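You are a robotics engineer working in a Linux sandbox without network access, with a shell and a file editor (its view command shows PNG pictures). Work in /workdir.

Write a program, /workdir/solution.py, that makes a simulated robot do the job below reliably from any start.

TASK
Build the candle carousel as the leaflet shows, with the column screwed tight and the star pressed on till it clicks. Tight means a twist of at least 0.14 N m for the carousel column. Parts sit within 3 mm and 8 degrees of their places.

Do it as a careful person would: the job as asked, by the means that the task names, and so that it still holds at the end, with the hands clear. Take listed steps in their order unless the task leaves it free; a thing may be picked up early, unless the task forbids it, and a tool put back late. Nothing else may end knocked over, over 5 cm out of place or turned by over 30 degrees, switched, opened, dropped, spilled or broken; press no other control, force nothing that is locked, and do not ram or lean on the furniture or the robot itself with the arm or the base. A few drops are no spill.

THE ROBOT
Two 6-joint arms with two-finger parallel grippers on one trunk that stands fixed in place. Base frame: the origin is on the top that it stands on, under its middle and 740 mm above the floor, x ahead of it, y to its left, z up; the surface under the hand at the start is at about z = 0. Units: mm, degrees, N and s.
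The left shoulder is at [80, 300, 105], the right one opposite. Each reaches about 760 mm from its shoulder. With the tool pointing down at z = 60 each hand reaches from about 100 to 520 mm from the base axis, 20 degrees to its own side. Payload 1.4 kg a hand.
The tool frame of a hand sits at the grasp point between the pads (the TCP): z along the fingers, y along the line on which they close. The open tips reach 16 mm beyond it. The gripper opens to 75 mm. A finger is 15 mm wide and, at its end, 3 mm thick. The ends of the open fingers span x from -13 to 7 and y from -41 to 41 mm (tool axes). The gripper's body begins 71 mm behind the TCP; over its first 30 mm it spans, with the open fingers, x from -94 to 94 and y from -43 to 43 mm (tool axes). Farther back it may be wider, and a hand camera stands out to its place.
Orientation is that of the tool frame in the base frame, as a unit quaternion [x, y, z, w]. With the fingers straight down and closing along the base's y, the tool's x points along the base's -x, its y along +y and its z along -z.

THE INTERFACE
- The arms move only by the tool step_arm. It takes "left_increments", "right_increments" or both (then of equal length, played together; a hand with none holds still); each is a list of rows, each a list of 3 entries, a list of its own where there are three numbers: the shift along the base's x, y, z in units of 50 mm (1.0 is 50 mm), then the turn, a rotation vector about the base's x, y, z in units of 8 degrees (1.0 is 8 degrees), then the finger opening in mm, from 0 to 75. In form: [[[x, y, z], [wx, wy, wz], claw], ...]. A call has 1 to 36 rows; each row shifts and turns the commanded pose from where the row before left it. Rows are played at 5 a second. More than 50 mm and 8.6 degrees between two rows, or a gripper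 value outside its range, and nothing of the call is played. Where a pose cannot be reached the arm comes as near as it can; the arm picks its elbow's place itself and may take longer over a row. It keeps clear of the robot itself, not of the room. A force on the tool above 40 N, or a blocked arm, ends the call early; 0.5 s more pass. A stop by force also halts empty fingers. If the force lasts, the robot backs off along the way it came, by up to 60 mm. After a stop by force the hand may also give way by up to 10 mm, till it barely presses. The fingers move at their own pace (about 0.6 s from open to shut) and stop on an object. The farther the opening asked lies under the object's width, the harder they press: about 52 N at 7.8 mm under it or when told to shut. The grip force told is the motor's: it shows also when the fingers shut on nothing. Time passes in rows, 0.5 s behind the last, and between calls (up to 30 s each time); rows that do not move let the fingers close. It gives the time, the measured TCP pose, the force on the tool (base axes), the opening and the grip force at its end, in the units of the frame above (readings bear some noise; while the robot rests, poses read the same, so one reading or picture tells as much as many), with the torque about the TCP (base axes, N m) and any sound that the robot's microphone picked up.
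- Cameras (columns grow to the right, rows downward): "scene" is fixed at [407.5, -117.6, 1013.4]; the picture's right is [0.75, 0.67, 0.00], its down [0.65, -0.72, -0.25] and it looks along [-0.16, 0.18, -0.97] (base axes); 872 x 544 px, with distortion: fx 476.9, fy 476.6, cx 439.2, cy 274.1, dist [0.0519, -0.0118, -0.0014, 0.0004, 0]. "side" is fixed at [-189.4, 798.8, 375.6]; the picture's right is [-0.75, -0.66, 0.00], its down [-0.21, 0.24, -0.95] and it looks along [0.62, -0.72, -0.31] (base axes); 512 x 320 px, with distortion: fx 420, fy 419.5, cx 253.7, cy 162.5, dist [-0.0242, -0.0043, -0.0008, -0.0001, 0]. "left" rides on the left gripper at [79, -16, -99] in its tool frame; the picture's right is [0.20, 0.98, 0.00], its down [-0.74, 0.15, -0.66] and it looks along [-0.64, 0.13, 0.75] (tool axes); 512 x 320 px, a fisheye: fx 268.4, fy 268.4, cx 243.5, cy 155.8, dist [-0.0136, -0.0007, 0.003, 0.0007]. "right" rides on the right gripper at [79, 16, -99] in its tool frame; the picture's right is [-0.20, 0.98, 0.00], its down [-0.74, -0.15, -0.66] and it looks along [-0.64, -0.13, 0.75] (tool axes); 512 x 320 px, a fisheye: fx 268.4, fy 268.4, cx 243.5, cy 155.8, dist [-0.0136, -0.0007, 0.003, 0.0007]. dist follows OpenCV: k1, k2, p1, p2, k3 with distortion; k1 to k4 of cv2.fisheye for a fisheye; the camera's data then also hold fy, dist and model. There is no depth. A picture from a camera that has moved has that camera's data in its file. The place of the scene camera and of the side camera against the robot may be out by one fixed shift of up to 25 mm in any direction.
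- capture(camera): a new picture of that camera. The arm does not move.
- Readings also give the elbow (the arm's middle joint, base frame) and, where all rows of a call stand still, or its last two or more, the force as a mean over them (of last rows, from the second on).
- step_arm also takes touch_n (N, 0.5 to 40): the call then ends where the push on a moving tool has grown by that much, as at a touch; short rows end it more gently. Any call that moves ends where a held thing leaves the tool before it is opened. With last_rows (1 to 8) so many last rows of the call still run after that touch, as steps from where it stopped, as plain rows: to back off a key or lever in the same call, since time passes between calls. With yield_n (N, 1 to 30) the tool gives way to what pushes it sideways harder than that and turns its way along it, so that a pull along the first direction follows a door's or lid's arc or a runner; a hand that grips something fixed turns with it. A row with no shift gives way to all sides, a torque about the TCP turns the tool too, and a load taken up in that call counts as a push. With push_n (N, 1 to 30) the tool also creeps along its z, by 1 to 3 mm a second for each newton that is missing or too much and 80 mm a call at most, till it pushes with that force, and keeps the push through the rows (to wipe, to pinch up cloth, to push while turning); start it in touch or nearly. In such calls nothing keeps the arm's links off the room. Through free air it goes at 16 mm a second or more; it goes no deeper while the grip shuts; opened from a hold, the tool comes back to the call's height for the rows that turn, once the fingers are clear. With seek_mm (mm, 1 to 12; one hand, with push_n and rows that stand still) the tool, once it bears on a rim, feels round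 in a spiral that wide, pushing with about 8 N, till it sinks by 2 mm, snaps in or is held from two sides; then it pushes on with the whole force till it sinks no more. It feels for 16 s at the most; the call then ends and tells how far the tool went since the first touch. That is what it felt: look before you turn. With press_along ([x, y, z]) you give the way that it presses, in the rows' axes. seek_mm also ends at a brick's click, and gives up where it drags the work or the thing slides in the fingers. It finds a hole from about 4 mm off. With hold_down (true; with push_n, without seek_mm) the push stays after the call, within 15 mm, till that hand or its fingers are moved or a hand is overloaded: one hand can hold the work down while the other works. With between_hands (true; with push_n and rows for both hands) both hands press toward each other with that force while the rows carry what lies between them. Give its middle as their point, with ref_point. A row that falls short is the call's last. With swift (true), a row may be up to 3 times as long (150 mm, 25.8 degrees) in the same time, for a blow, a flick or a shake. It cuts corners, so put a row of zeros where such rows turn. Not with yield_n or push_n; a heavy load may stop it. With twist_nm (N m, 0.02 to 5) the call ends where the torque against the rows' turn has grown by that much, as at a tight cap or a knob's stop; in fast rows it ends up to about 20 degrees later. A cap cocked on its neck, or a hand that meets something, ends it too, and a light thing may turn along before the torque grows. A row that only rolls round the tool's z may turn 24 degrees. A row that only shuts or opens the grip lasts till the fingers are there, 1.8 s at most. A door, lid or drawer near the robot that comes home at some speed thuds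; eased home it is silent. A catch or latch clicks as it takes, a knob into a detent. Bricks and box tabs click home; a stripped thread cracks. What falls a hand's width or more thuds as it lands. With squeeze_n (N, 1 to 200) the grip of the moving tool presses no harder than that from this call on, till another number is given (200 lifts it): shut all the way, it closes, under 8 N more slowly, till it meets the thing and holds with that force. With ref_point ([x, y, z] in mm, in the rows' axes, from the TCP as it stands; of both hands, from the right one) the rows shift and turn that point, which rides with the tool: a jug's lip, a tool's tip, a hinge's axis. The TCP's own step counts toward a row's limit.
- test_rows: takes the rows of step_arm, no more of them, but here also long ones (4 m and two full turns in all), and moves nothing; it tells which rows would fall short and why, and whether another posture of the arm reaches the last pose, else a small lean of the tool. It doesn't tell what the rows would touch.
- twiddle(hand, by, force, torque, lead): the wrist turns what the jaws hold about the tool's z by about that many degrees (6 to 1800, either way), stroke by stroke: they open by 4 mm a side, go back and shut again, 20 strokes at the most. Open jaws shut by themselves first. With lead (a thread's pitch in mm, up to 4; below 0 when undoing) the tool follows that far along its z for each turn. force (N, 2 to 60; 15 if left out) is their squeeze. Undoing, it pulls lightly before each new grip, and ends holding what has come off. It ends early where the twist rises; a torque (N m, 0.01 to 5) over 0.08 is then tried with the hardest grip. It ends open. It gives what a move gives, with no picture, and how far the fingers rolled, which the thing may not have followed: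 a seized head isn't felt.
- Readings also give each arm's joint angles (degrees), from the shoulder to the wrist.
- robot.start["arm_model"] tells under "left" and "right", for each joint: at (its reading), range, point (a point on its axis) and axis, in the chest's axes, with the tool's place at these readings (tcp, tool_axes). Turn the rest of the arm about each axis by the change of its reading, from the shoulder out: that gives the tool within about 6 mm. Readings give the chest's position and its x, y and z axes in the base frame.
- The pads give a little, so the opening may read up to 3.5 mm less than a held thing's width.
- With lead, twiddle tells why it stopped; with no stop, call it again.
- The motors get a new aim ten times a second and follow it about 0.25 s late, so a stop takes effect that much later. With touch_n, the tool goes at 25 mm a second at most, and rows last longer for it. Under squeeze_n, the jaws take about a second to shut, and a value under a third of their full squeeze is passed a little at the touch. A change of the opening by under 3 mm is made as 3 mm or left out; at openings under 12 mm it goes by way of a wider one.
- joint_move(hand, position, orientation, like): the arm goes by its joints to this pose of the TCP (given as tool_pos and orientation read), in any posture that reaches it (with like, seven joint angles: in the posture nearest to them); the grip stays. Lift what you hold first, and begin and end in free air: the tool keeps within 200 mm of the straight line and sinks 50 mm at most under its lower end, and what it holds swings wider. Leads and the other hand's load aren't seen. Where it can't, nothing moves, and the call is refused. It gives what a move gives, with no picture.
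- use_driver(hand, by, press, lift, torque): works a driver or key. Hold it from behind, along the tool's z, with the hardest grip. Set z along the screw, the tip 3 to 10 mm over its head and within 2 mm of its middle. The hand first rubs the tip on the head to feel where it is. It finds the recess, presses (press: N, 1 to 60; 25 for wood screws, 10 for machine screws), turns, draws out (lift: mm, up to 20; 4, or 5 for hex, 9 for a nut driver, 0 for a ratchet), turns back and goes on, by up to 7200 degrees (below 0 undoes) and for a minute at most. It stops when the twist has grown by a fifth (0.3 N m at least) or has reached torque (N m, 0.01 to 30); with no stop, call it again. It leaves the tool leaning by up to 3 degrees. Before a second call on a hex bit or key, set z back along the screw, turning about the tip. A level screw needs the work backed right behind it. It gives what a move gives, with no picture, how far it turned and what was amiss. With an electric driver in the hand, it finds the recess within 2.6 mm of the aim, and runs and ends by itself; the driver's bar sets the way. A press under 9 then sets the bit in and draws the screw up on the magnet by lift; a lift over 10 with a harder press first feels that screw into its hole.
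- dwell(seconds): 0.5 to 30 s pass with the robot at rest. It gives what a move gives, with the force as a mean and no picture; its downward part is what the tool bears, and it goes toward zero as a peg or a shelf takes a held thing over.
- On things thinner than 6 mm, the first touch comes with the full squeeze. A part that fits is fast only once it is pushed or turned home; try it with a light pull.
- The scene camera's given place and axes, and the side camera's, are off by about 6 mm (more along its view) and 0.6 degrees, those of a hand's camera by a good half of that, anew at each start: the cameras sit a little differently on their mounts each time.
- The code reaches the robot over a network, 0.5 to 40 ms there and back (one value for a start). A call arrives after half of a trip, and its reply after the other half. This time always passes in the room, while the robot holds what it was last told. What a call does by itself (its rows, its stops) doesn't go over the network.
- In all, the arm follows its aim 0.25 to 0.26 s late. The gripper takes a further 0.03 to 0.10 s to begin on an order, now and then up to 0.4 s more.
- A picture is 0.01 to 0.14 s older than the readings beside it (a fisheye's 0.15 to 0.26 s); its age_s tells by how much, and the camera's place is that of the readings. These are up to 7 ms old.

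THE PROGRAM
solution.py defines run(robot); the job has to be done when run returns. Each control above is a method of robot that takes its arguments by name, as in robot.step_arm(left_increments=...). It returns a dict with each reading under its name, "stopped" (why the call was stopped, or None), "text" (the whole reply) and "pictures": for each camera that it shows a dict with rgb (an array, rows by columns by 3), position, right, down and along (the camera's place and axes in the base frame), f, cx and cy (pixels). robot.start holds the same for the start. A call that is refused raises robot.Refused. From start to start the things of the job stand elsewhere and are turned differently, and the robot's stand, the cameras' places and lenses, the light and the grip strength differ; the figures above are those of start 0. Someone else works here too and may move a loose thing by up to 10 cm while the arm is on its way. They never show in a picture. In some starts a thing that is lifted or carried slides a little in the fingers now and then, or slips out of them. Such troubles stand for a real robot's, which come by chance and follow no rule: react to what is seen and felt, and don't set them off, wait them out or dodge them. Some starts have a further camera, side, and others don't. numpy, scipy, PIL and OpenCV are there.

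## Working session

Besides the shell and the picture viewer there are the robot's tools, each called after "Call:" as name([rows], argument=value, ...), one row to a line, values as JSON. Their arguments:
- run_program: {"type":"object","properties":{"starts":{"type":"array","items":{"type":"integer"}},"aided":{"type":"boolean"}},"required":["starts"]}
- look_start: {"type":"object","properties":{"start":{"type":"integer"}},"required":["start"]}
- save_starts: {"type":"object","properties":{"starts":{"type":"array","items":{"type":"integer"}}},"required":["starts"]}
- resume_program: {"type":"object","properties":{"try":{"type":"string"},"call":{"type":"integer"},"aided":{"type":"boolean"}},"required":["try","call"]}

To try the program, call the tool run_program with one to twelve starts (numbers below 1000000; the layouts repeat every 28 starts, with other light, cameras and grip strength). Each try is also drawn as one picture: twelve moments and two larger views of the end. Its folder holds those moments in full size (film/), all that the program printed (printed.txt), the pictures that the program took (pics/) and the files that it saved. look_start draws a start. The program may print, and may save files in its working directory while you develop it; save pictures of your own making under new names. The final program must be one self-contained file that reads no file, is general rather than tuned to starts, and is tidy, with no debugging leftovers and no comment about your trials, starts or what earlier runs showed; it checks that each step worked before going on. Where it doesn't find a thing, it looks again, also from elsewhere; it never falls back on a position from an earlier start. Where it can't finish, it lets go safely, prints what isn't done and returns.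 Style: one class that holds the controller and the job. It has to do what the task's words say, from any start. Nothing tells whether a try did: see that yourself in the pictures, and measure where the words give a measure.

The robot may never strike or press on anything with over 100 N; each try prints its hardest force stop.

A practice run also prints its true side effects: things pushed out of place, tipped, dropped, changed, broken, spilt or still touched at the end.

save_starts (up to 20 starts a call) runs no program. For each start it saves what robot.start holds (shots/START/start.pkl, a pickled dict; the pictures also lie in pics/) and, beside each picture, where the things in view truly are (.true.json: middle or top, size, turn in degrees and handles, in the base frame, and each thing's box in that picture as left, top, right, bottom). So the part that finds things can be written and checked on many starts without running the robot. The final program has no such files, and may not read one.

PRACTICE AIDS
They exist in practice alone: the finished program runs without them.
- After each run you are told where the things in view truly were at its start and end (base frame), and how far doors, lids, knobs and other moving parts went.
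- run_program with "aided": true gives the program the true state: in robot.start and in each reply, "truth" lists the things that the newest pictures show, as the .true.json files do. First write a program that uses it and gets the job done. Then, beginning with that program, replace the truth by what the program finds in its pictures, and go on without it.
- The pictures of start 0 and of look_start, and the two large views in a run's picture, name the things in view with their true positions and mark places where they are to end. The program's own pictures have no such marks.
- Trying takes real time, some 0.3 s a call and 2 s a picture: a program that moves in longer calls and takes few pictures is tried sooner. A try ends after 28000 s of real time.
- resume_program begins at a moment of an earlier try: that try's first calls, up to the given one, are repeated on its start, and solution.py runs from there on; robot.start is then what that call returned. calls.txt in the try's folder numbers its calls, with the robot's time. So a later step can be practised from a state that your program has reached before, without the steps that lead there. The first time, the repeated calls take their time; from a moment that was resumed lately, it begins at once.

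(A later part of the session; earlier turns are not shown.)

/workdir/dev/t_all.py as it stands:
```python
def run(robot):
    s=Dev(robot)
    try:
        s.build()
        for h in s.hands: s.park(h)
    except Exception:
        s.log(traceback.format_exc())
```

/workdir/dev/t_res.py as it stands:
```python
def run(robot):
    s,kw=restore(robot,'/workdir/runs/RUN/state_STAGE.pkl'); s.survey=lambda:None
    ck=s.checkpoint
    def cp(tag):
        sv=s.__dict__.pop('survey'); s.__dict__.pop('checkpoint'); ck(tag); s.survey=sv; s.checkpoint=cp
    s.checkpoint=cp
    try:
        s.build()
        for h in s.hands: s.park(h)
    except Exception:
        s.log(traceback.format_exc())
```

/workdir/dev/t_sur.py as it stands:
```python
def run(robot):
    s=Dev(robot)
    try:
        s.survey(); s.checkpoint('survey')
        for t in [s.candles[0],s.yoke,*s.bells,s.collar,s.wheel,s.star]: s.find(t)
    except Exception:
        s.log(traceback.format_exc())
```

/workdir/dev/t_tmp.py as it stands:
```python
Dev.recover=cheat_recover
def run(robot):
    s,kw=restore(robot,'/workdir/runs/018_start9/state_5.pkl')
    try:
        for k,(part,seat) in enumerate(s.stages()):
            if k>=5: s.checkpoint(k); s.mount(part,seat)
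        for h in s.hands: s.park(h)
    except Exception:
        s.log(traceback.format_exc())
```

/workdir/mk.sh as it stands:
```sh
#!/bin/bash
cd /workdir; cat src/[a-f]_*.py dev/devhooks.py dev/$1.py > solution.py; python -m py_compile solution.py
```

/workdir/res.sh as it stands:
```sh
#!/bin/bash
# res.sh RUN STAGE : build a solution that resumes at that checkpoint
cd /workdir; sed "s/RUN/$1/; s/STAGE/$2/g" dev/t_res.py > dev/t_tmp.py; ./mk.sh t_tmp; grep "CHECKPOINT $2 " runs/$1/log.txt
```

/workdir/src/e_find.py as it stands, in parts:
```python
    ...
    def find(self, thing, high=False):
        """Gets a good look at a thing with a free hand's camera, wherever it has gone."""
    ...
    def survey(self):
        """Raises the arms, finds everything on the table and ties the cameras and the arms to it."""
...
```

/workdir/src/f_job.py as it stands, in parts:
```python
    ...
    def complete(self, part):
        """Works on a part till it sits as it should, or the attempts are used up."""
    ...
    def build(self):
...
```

```bash
cd /workdir
cut -c1-170 runs/022_start39/log.txt | sed 's/\.0\([] ,]\)/\1/g; s/  */ /g'
```

```text
 6 1 eye left [0.82 0.87] [-0.2 1.47 2.77]
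 12 1 eye right [0.9 0.9] [-1.98 0.22 4.41]
 12 1 > overview
 15 4 hunt mat scene True [0.84 0.85 0.59 0.6 0.61 0.57] [323. 73. -0.] yaw 91 tilt 0
 15 8 hunt dish scene True [0.73 0.61 0.73 0.61 0.57 0.61] [341. 67. 21.] yaw 68 tilt 0 TRUE ([344, 90, 21], -22, 0)
 15 10 hunt leaflet scene True [0.47 0.47 0.47 0.47 0.47 0.47] [594. 314. 133.] yaw -91 tilt 0
 15 17 hunt rack scene True [0.76 0.53 0.53 0.76 0.76] [249. 318. 18.] yaw 91 tilt 0
 15 19 hunt wheel scene True [0.89 0.89 0.89 0.89 0.24 0.25] [ 438. -232. 20.] yaw 26 tilt 0 TRUE ([442, -210, 20], 161, 0)
 15 22 hunt yoke scene False [0.34 0.45 0.5 0.19 0.19 0.45] [ 0. 0. -8986.] yaw 0 tilt 0 TRUE ([254, -338, 11], 3, 90)
 15 24 hunt column scene True [0.73 0.34 0.22 0.38] [416. -73. 97.] yaw 0 tilt 0 TRUE ([421, -49, 97], -89, 0)
 15 27 hunt star scene True [0.8 0.35 0.44 0.25 0.26 0.31] [435. 219. 15.] yaw 86 tilt 99 TRUE ([441, 244, 15], 86, 100)
 15 29 hunt bell scene True [0.74 0.74 0.1 0.61 0.48 0.05] [187. -9. 20.] yaw -2 tilt 5 TRUE ([190, 17, 20], 98, 0)
 15 32 hunt bell 2 scene True [0.74 0.65 0.1 0.08 0.11 0.42] [ 194. -237. 20.] yaw 1 tilt 5 TRUE ([196, -214, 20], 40, 0)
 15 32 hunt collar scene False [] [ 0. 0. -8989.] yaw 0 tilt 0 TRUE ([390, 271, 19], -116, 0)
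 18 33 recover dish True [0.56 0.55 0.55] 623 moved [9.2 3. 0. ] [-0. 0.1 -2.2]
 18 33 look dish:0.56/626 mat:0.29/306 rack:0.25/86 candle 2:0.35/50 candle 3:0.33/37 candle 4:0.35/28 sur 6
 21 34 recover dish True [0.61 0.61 0.61] 451 moved [ 4.4 -0.9 0. ] [ 0.1 -0.1 0.2]
 21 34 look dish:0.59/452 sur 8
 21 34 > find leaflet
 24 34 look leaflet:0.93/78 candle:0.24/52 candle 2:0.39/67 sur 9
 24 34 > find column
 27 35 look mat:0.83/240 sur 4
 27 36 hunt column right True [0.61 0.61 0.32 0.29 0.34 0.39] [405. -54. 97.] yaw 0 tilt 0 TRUE ([421, -49, 97], -89, 0)
 27 36 > calibrate_arm left hand
 30 37 look dish:0.40/773 candle:0.34/41 sur 7
 32 37 look dish:0.42/1017 column:0.20/124 star:0.29/80 sur 18
 34 38 look dish:0.27/823 sur 9 AMISS dish
 34 38 recover dish True [0.32 0.36 0.36] 839 moved [ 3.4 4.1 -0.2] [ 0.3 -0.1 0. ]
 36 39 look dish:0.28/1052 column:0.26/83 sur 6 AMISS dish
 36 39 recover dish True [0.4 0.32 0.37] 1035 moved [-4.4 -2.3 -0.3] [0.4 0. 0.2]
 36 39 > calibrate_arm right hand
 39 40 look dish:0.42/809 wheel:0.40/223 sur 17
 41 40 look dish:0.35/1001 column:0.28/251 star:0.37/77 bell:0.14/96 sur 4 AMISS dish
 41 41 recover dish True [0.75 0.75 0.75] 988 moved [ 1.8 -0. -0. ] [-0.1 0.1 -0.4]
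 43 41 look dish:0.62/805 wheel:0.30/172 column:0.23/17 sur 3
 45 42 look dish:0.67/1078 sur 6
 45 42 CHECKPOINT survey call 45
 45 42 > find candle
 48 42 look candle:0.47/73 sur 8
 48 42 > find yoke
 48 42 > overview
 51 46 hunt yoke scene False [0.23 0.32 0.53 0.43 0.19 0.34] [ 0. 0. -8986.] yaw 0 tilt 0 TRUE ([254, -338, 11], 3, 90)
 54 47 look mat:0.63/82 bell 2:0.30/90 sur 6
 54 50 hunt yoke right False [0.31 0.26 0.25 0.01 0.02 0.02] [ 0. 0. -8986.] yaw 0 tilt 0 TRUE ([254, -338, 11], 3, 90)
 57 51 look mat:0.28/138 wheel:0.09/213 bell 2:0.38/118 sur 3 AMISS mat
 57 54 hunt yoke left False [0.29 0.12 0.07 0.34 0.43 0.3 ] [ 0. 0. -8986.] yaw 0 tilt 0 TRUE ([254, -338, 11], 3, 90)
 60 54 look mat:0.71/131 sur 3
 60 59 hunt yoke right False [0.36 0.31 0.23 0.03 0.27 0. ] [ 0. 0. -8986.] yaw 0 tilt 0 TRUE ([254, -338, 11], 3, 90)
 63 59 look mat:0.69/263 dish:0.32/806 column:0.19/89 sur 6
 63 62 hunt yoke left False [0.2 0.37 0.19 0.17 0.18 0.32] [ 0. 0. -8986.] yaw 0 tilt 0 TRUE ([254, -338, 11], 3, 90)
 66 63 look mat:0.77/183 wheel:0.25/254 sur 7
 66 65 hunt yoke right False [0.09 0.03 0.2 0.2 0.16 0.08] [ 0. 0. -8986.] yaw 0 tilt 0 TRUE ([254, -338, 11], 3, 90)
 68 65 look mat:0.89/278 column:0.37/11 sur 3
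 68 68 hunt yoke right False [0.21 0.19 0.17 0.17 0.15 0.2 ] [ 0. 0. -8986.] yaw 0 tilt 0 TRUE ([254, -338, 11], 3, 90)
 70 68 look mat:0.81/197 sur 1
 70 71 hunt yoke right False [0.25 0.24 0.5 0.18 0.27 0.23] [ 0. 0. -8986.] yaw 0 tilt 0 TRUE ([254, -338, 11], 3, 90)
 72 72 look mat:0.70/281 sur 5
 72 77 hunt yoke right False [0.23 0.23 0.32 0.17 0.24 0.37] [ 0. 0. -8986.] yaw 0 tilt 0 TRUE ([254, -338, 11], 3, 90)
 74 78 look mat:0.71/242 wheel:0.23/267 column:0.39/265 sur 5
 74 80 hunt yoke right False [0.14 0.05 0.14 0.1 0.16 0.15] [ 0. 0. -8986.] yaw 0 tilt 0 TRUE ([254, -338, 11], 3, 90)
 76 81 look mat:0.71/139 wheel:0.21/389 column:0.39/237 sur 14
 76 84 hunt yoke right False [0.11 0.1 0.06 0.11 0.15 0.07] [ 0. 0. -8986.] yaw 0 tilt 0 TRUE ([254, -338, 11], 3, 90)
 79 84 look mat:0.86/259 column:0.18/96 star:0.32/110 sur 4
 79 85 hunt yoke left False [0.2 0.23] [ 0. 0. -8986.] yaw 0 tilt 0 TRUE ([254, -338, 11], 3, 90)
 82 85 look mat:0.75/57 wheel:0.20/349 sur 4
 82 87 hunt yoke right False [0.33 0.35 0.34 0.27 0.34 0.31] [ 0. 0. -8986.] yaw 0 tilt 0 TRUE ([254, -338, 11], 3, 90)
 85 88 look mat:0.72/174 star:0.38/103 sur 5
 85 90 hunt yoke left False [0.18 0.32 0.06 0.32 0.29 0.06] [ 0. 0. -8986.] yaw 0 tilt 0 TRUE ([254, -338, 11], 3, 90)
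 88 90 look mat:0.81/46 sur 1
 88 100 hunt yoke right False [0.09 0.02 0.01 0.11 0.14 0.12] [ 0. 0. -8986.] yaw 0 tilt 0 TRUE ([254, -338, 11], 3, 90)
 91 100 look mat:0.89/67 sur 3
 91 103 hunt yoke left False [0.35 0.3 0.27 0. 0. 0.36] [ 0. 0. -8986.] yaw 0 tilt 0 TRUE ([254, -338, 11], 3, 90)
 94 104 look mat:0.67/15 sur 2
 94 109 hunt yoke right False [0.04 0.03 0.05 0.01 0.07 0.02] [ 0. 0. -8986.] yaw 0 tilt 0 TRUE ([254, -338, 11], 3, 90)
 97 109 look mat:0.85/96 sur 1
 97 113 hunt yoke left True [0. 0.57 0. 0. 0. 0. ] [527. 413. 14.] yaw 113 tilt 0 TRUE ([254, -338, 11], 3, 90)
 97 113 > find bell
 99 113 look mat:0.79/213 sur 5
 99 116 hunt bell left True [0.34 0.28 0.27 0.41 0.74 0.23] [183. 16. 20.] yaw 0 tilt 1 TRUE ([190, 17, 20], 98, 0)
 99 116 > find bell 2
 102 116 look mat:0.80/261 wheel:0.25/281 sur 4
 102 119 hunt bell 2 right True [0.23 0.78 0.34 0.78 0.34 0.27] [ 190. -213. 20.] yaw -0 tilt 1 TRUE ([196, -214, 20], 40, 0)
 102 119 > find collar
 102 119 > overview
 106 119 hunt collar scene True [0.87] [382. 269. 19.] yaw -0 tilt 0 TRUE ([390, 271, 19], -116, 0)
 109 120 look mat:0.73/202 sur 3
 109 121 hunt collar left True [0.65 0.38 0.46 0.38 0.34 0.46] [379. 269. 19.] yaw 0 tilt 0 TRUE ([390, 271, 19], -116, 0)
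 109 121 > find wheel
 112 121 look mat:0.83/100 wheel:0.35/407 sur 13
 112 124 hunt wheel right True [0.65 0.63 0.2 0.17 0.13 0.18] [ 430. -210. 20.] yaw 26 tilt 0 TRUE ([442, -210, 20], 161, 0)
 112 124 > find star
 115 125 look mat:0.75/232 yoke:0.33/18 sur 4
 115 127 hunt star left True [0.2 0.22 0.33 0.13 0.51 0.17] [429. 243. 15.] yaw 87 tilt 100 TRUE ([441, 244, 15], 86, 100)
```

```bash
cd /workdir && ls -la . src dev tmp | head -150 && wc -l src/*.py dev/*.py
```

```text
.:
total 196
drwxr-xr-x 10 agent agent  4096 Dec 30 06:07 .
drwxr-xr-x 22 root  root   4096 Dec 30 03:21 ..
drwxr-xr-x  2 agent agent  4096 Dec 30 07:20 __pycache__
-rw-r--r--  1 agent agent 33607 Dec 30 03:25 all_truth.txt
drwxr-xr-x  3 agent agent  4096 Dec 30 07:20 dev
-rwxr-xr-x  1 agent agent   177 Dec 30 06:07 lg.sh
-rwxr-xr-x  1 agent agent   118 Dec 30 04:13 mk.sh
-rwxr-xr-x  1 agent agent   374 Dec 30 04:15 ov.sh
drwxr-xr-x  2 agent agent  4096 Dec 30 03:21 pics
-rwxr-xr-x  1 agent agent   207 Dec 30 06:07 res.sh
drwxr-xr-x 36 agent agent  4096 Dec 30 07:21 runs
drwxr-xr-x 30 agent agent  4096 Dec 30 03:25 shots
-rw-r--r--  1 agent agent 97807 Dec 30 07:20 solution.py
drwxr-xr-x  2 agent agent  4096 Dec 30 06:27 src
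drwxr-xr-x  3 agent agent  4096 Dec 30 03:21 start0
drwxr-xr-x  4 agent agent  4096 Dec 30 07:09 tmp

dev:
total 120
drwxr-xr-x  3 agent agent 4096 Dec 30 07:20 .
drwxr-xr-x 10 agent agent 4096 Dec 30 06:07 ..
drwxr-xr-x  2 agent agent 4096 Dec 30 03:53 __pycache__
-rw-r--r--  1 agent agent 7914 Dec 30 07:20 devhooks.py
-rw-r--r--  1 agent agent  651 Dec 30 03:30 e1.py
-rw-r--r--  1 agent agent 1957 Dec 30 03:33 e2.py
-rw-r--r--  1 agent agent 1834 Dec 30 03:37 e3.py
-rw-r--r--  1 agent agent 1905 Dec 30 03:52 e4.py
-rw-r--r--  1 agent agent 1424 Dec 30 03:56 e5.py
-rw-r--r--  1 agent agent 1606 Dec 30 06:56 fake.py
-rw-r--r--  1 agent agent 3736 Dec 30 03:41 fitfinger.py
-rw-r--r--  1 agent agent 5413 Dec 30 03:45 fitshape.py
-rw-r--r--  1 agent agent 5040 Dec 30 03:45 geo0.py
-rw-r--r--  1 agent agent 1828 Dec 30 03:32 kin.py
-rw-r--r--  1 agent agent 2253 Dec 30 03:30 lib0.py
-rw-r--r--  1 agent agent 2690 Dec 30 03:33 lib1.py
-rw-r--r--  1 agent agent 1183 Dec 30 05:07 plot.py
-rw-r--r--  1 agent agent  685 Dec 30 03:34 sheet.py
-rw-r--r--  1 agent agent  156 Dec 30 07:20 t_all.py
-rw-r--r--  1 agent agent  697 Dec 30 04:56 t_col.py
-rw-r--r--  1 agent agent  840 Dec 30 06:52 t_data.py
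-rw-r--r--  1 agent agent  383 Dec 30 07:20 t_res.py
-rw-r--r--  1 agent agent 2540 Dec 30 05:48 t_screw.py
-rw-r--r--  1 agent agent  228 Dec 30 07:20 t_sur.py
-rw-r--r--  1 agent agent  319 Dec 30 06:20 t_tmp.py
-rw-r--r--  1 agent agent 7783 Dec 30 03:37 vis0.py

src:
total 104
drwxr-xr-x  2 agent agent  4096 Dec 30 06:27 .
drwxr-xr-x 10 agent agent  4096 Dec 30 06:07 ..
-rw-r--r--  1 agent agent 16002 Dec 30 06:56 a_geometry.py
-rw-r--r--  1 agent agent  6923 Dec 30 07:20 b_parts.py
-rw-r--r--  1 agent agent 15232 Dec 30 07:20 c_see.py
-rw-r--r--  1 agent agent 14622 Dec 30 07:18 d_move.py
-rw-r--r--  1 agent agent 13034 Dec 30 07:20 e_find.py
-rw-r--r--  1 agent agent 23852 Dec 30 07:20 f_job.py

tmp:
total 268968
drwxr-xr-x  4 agent agent      4096 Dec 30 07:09 .
drwxr-xr-x 10 agent agent      4096 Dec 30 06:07 ..
-rw-r--r--  1 agent agent 238869946 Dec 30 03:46 V.pkl
-rw-r--r--  1 agent agent    737719 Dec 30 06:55 a.png
-rw-r--r--  1 agent agent     85616 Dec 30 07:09 all.py
-rw-r--r--  1 agent agent   3428548 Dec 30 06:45 b.png
-rw-r--r--  1 agent agent         0 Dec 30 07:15 log.txt
-rw-r--r--  1 agent agent   3235661 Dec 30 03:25 m0.png
-rw-r--r--  1 agent agent   3090349 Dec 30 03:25 m12.png
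-rw-r--r--  1 agent agent   3191150 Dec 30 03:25 m16.png
-rw-r--r--  1 agent agent   3230222 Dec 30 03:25 m20.png
-rw-r--r--  1 agent agent   3283900 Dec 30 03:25 m24.png
-rw-r--r--  1 agent agent   2910835 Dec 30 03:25 m4.png
-rw-r--r--  1 agent agent   3150800 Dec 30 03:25 m8.png
-rw-r--r--  1 agent agent   5456707 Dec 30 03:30 mm0.png
-rw-r--r--  1 agent agent   4625853 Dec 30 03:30 mm1.png
-rw-r--r--  1 agent agent      1169 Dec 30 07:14 o1.txt
-rw-r--r--  1 agent agent      1387 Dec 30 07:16 o2.txt
drwxr-xr-x  2 agent agent      4096 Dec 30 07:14 ov
-rw-r--r--  1 agent agent      1868 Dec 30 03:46 par.json
drwxr-xr-x  2 agent agent      4096 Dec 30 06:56 src_0700
-rw-r--r--  1 agent agent      1666 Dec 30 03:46 t.py
-rw-r--r--  1 agent agent       600 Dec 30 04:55 t10.py
-rw-r--r--  1 agent agent       867 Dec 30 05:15 t11.py
-rw-r--r--  1 agent agent       961 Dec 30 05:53 t12.py
-rw-r--r--  1 agent agent      1172 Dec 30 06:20 t13.py
-rw-r--r--  1 agent agent       617 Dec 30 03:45 t2.py
-rw-r--r--  1 agent agent       725 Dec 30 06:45 t20.py
-rw-r--r--  1 agent agent      1096 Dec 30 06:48 t21.py
-rw-r--r--  1 agent agent      1159 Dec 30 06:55 t22.py
-rw-r--r--  1 agent agent      2538 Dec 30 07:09 t23.py
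-rw-r--r--  1 agent agent       453 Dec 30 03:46 t3.py
-rw-r--r--  1 agent agent      1134 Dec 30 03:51 t4.py
-rw-r--r--  1 agent agent       674 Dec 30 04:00 t5.py
-rw-r--r--  1 agent agent      1799 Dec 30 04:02 t6.py
-rw-r--r--  1 agent agent      1513 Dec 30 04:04 t7.py
-rw-r--r--  1 agent agent       867 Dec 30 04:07 t8.py
-rw-r--r--  1 agent agent       305 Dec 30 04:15 t9.py
   352 src/a_geometry.py
   123 src/b_parts.py
   254 src/c_see.py
   254 src/d_move.py
   228 src/e_find.py
   451 src/f_job.py
   111 dev/devhooks.py
    16 dev/e1.py
    44 dev/e2.py
    34 dev/e3.py
    35 dev/e4.py
    27 dev/e5.py
    24 dev/fake.py
    67 dev/fitfinger.py
    81 dev/fitshape.py
    72 dev/geo0.py
    38 dev/kin.py
    40 dev/lib0.py
    47 dev/lib1.py
    18 dev/plot.py
    11 dev/sheet.py
     7 dev/t_all.py
    15 dev/t_col.py
    19 dev/t_data.py
    11 dev/t_res.py
    43 dev/t_screw.py
     7 dev/t_sur.py
     9 dev/t_tmp.py
   143 dev/vis0.py
  2581 total
```

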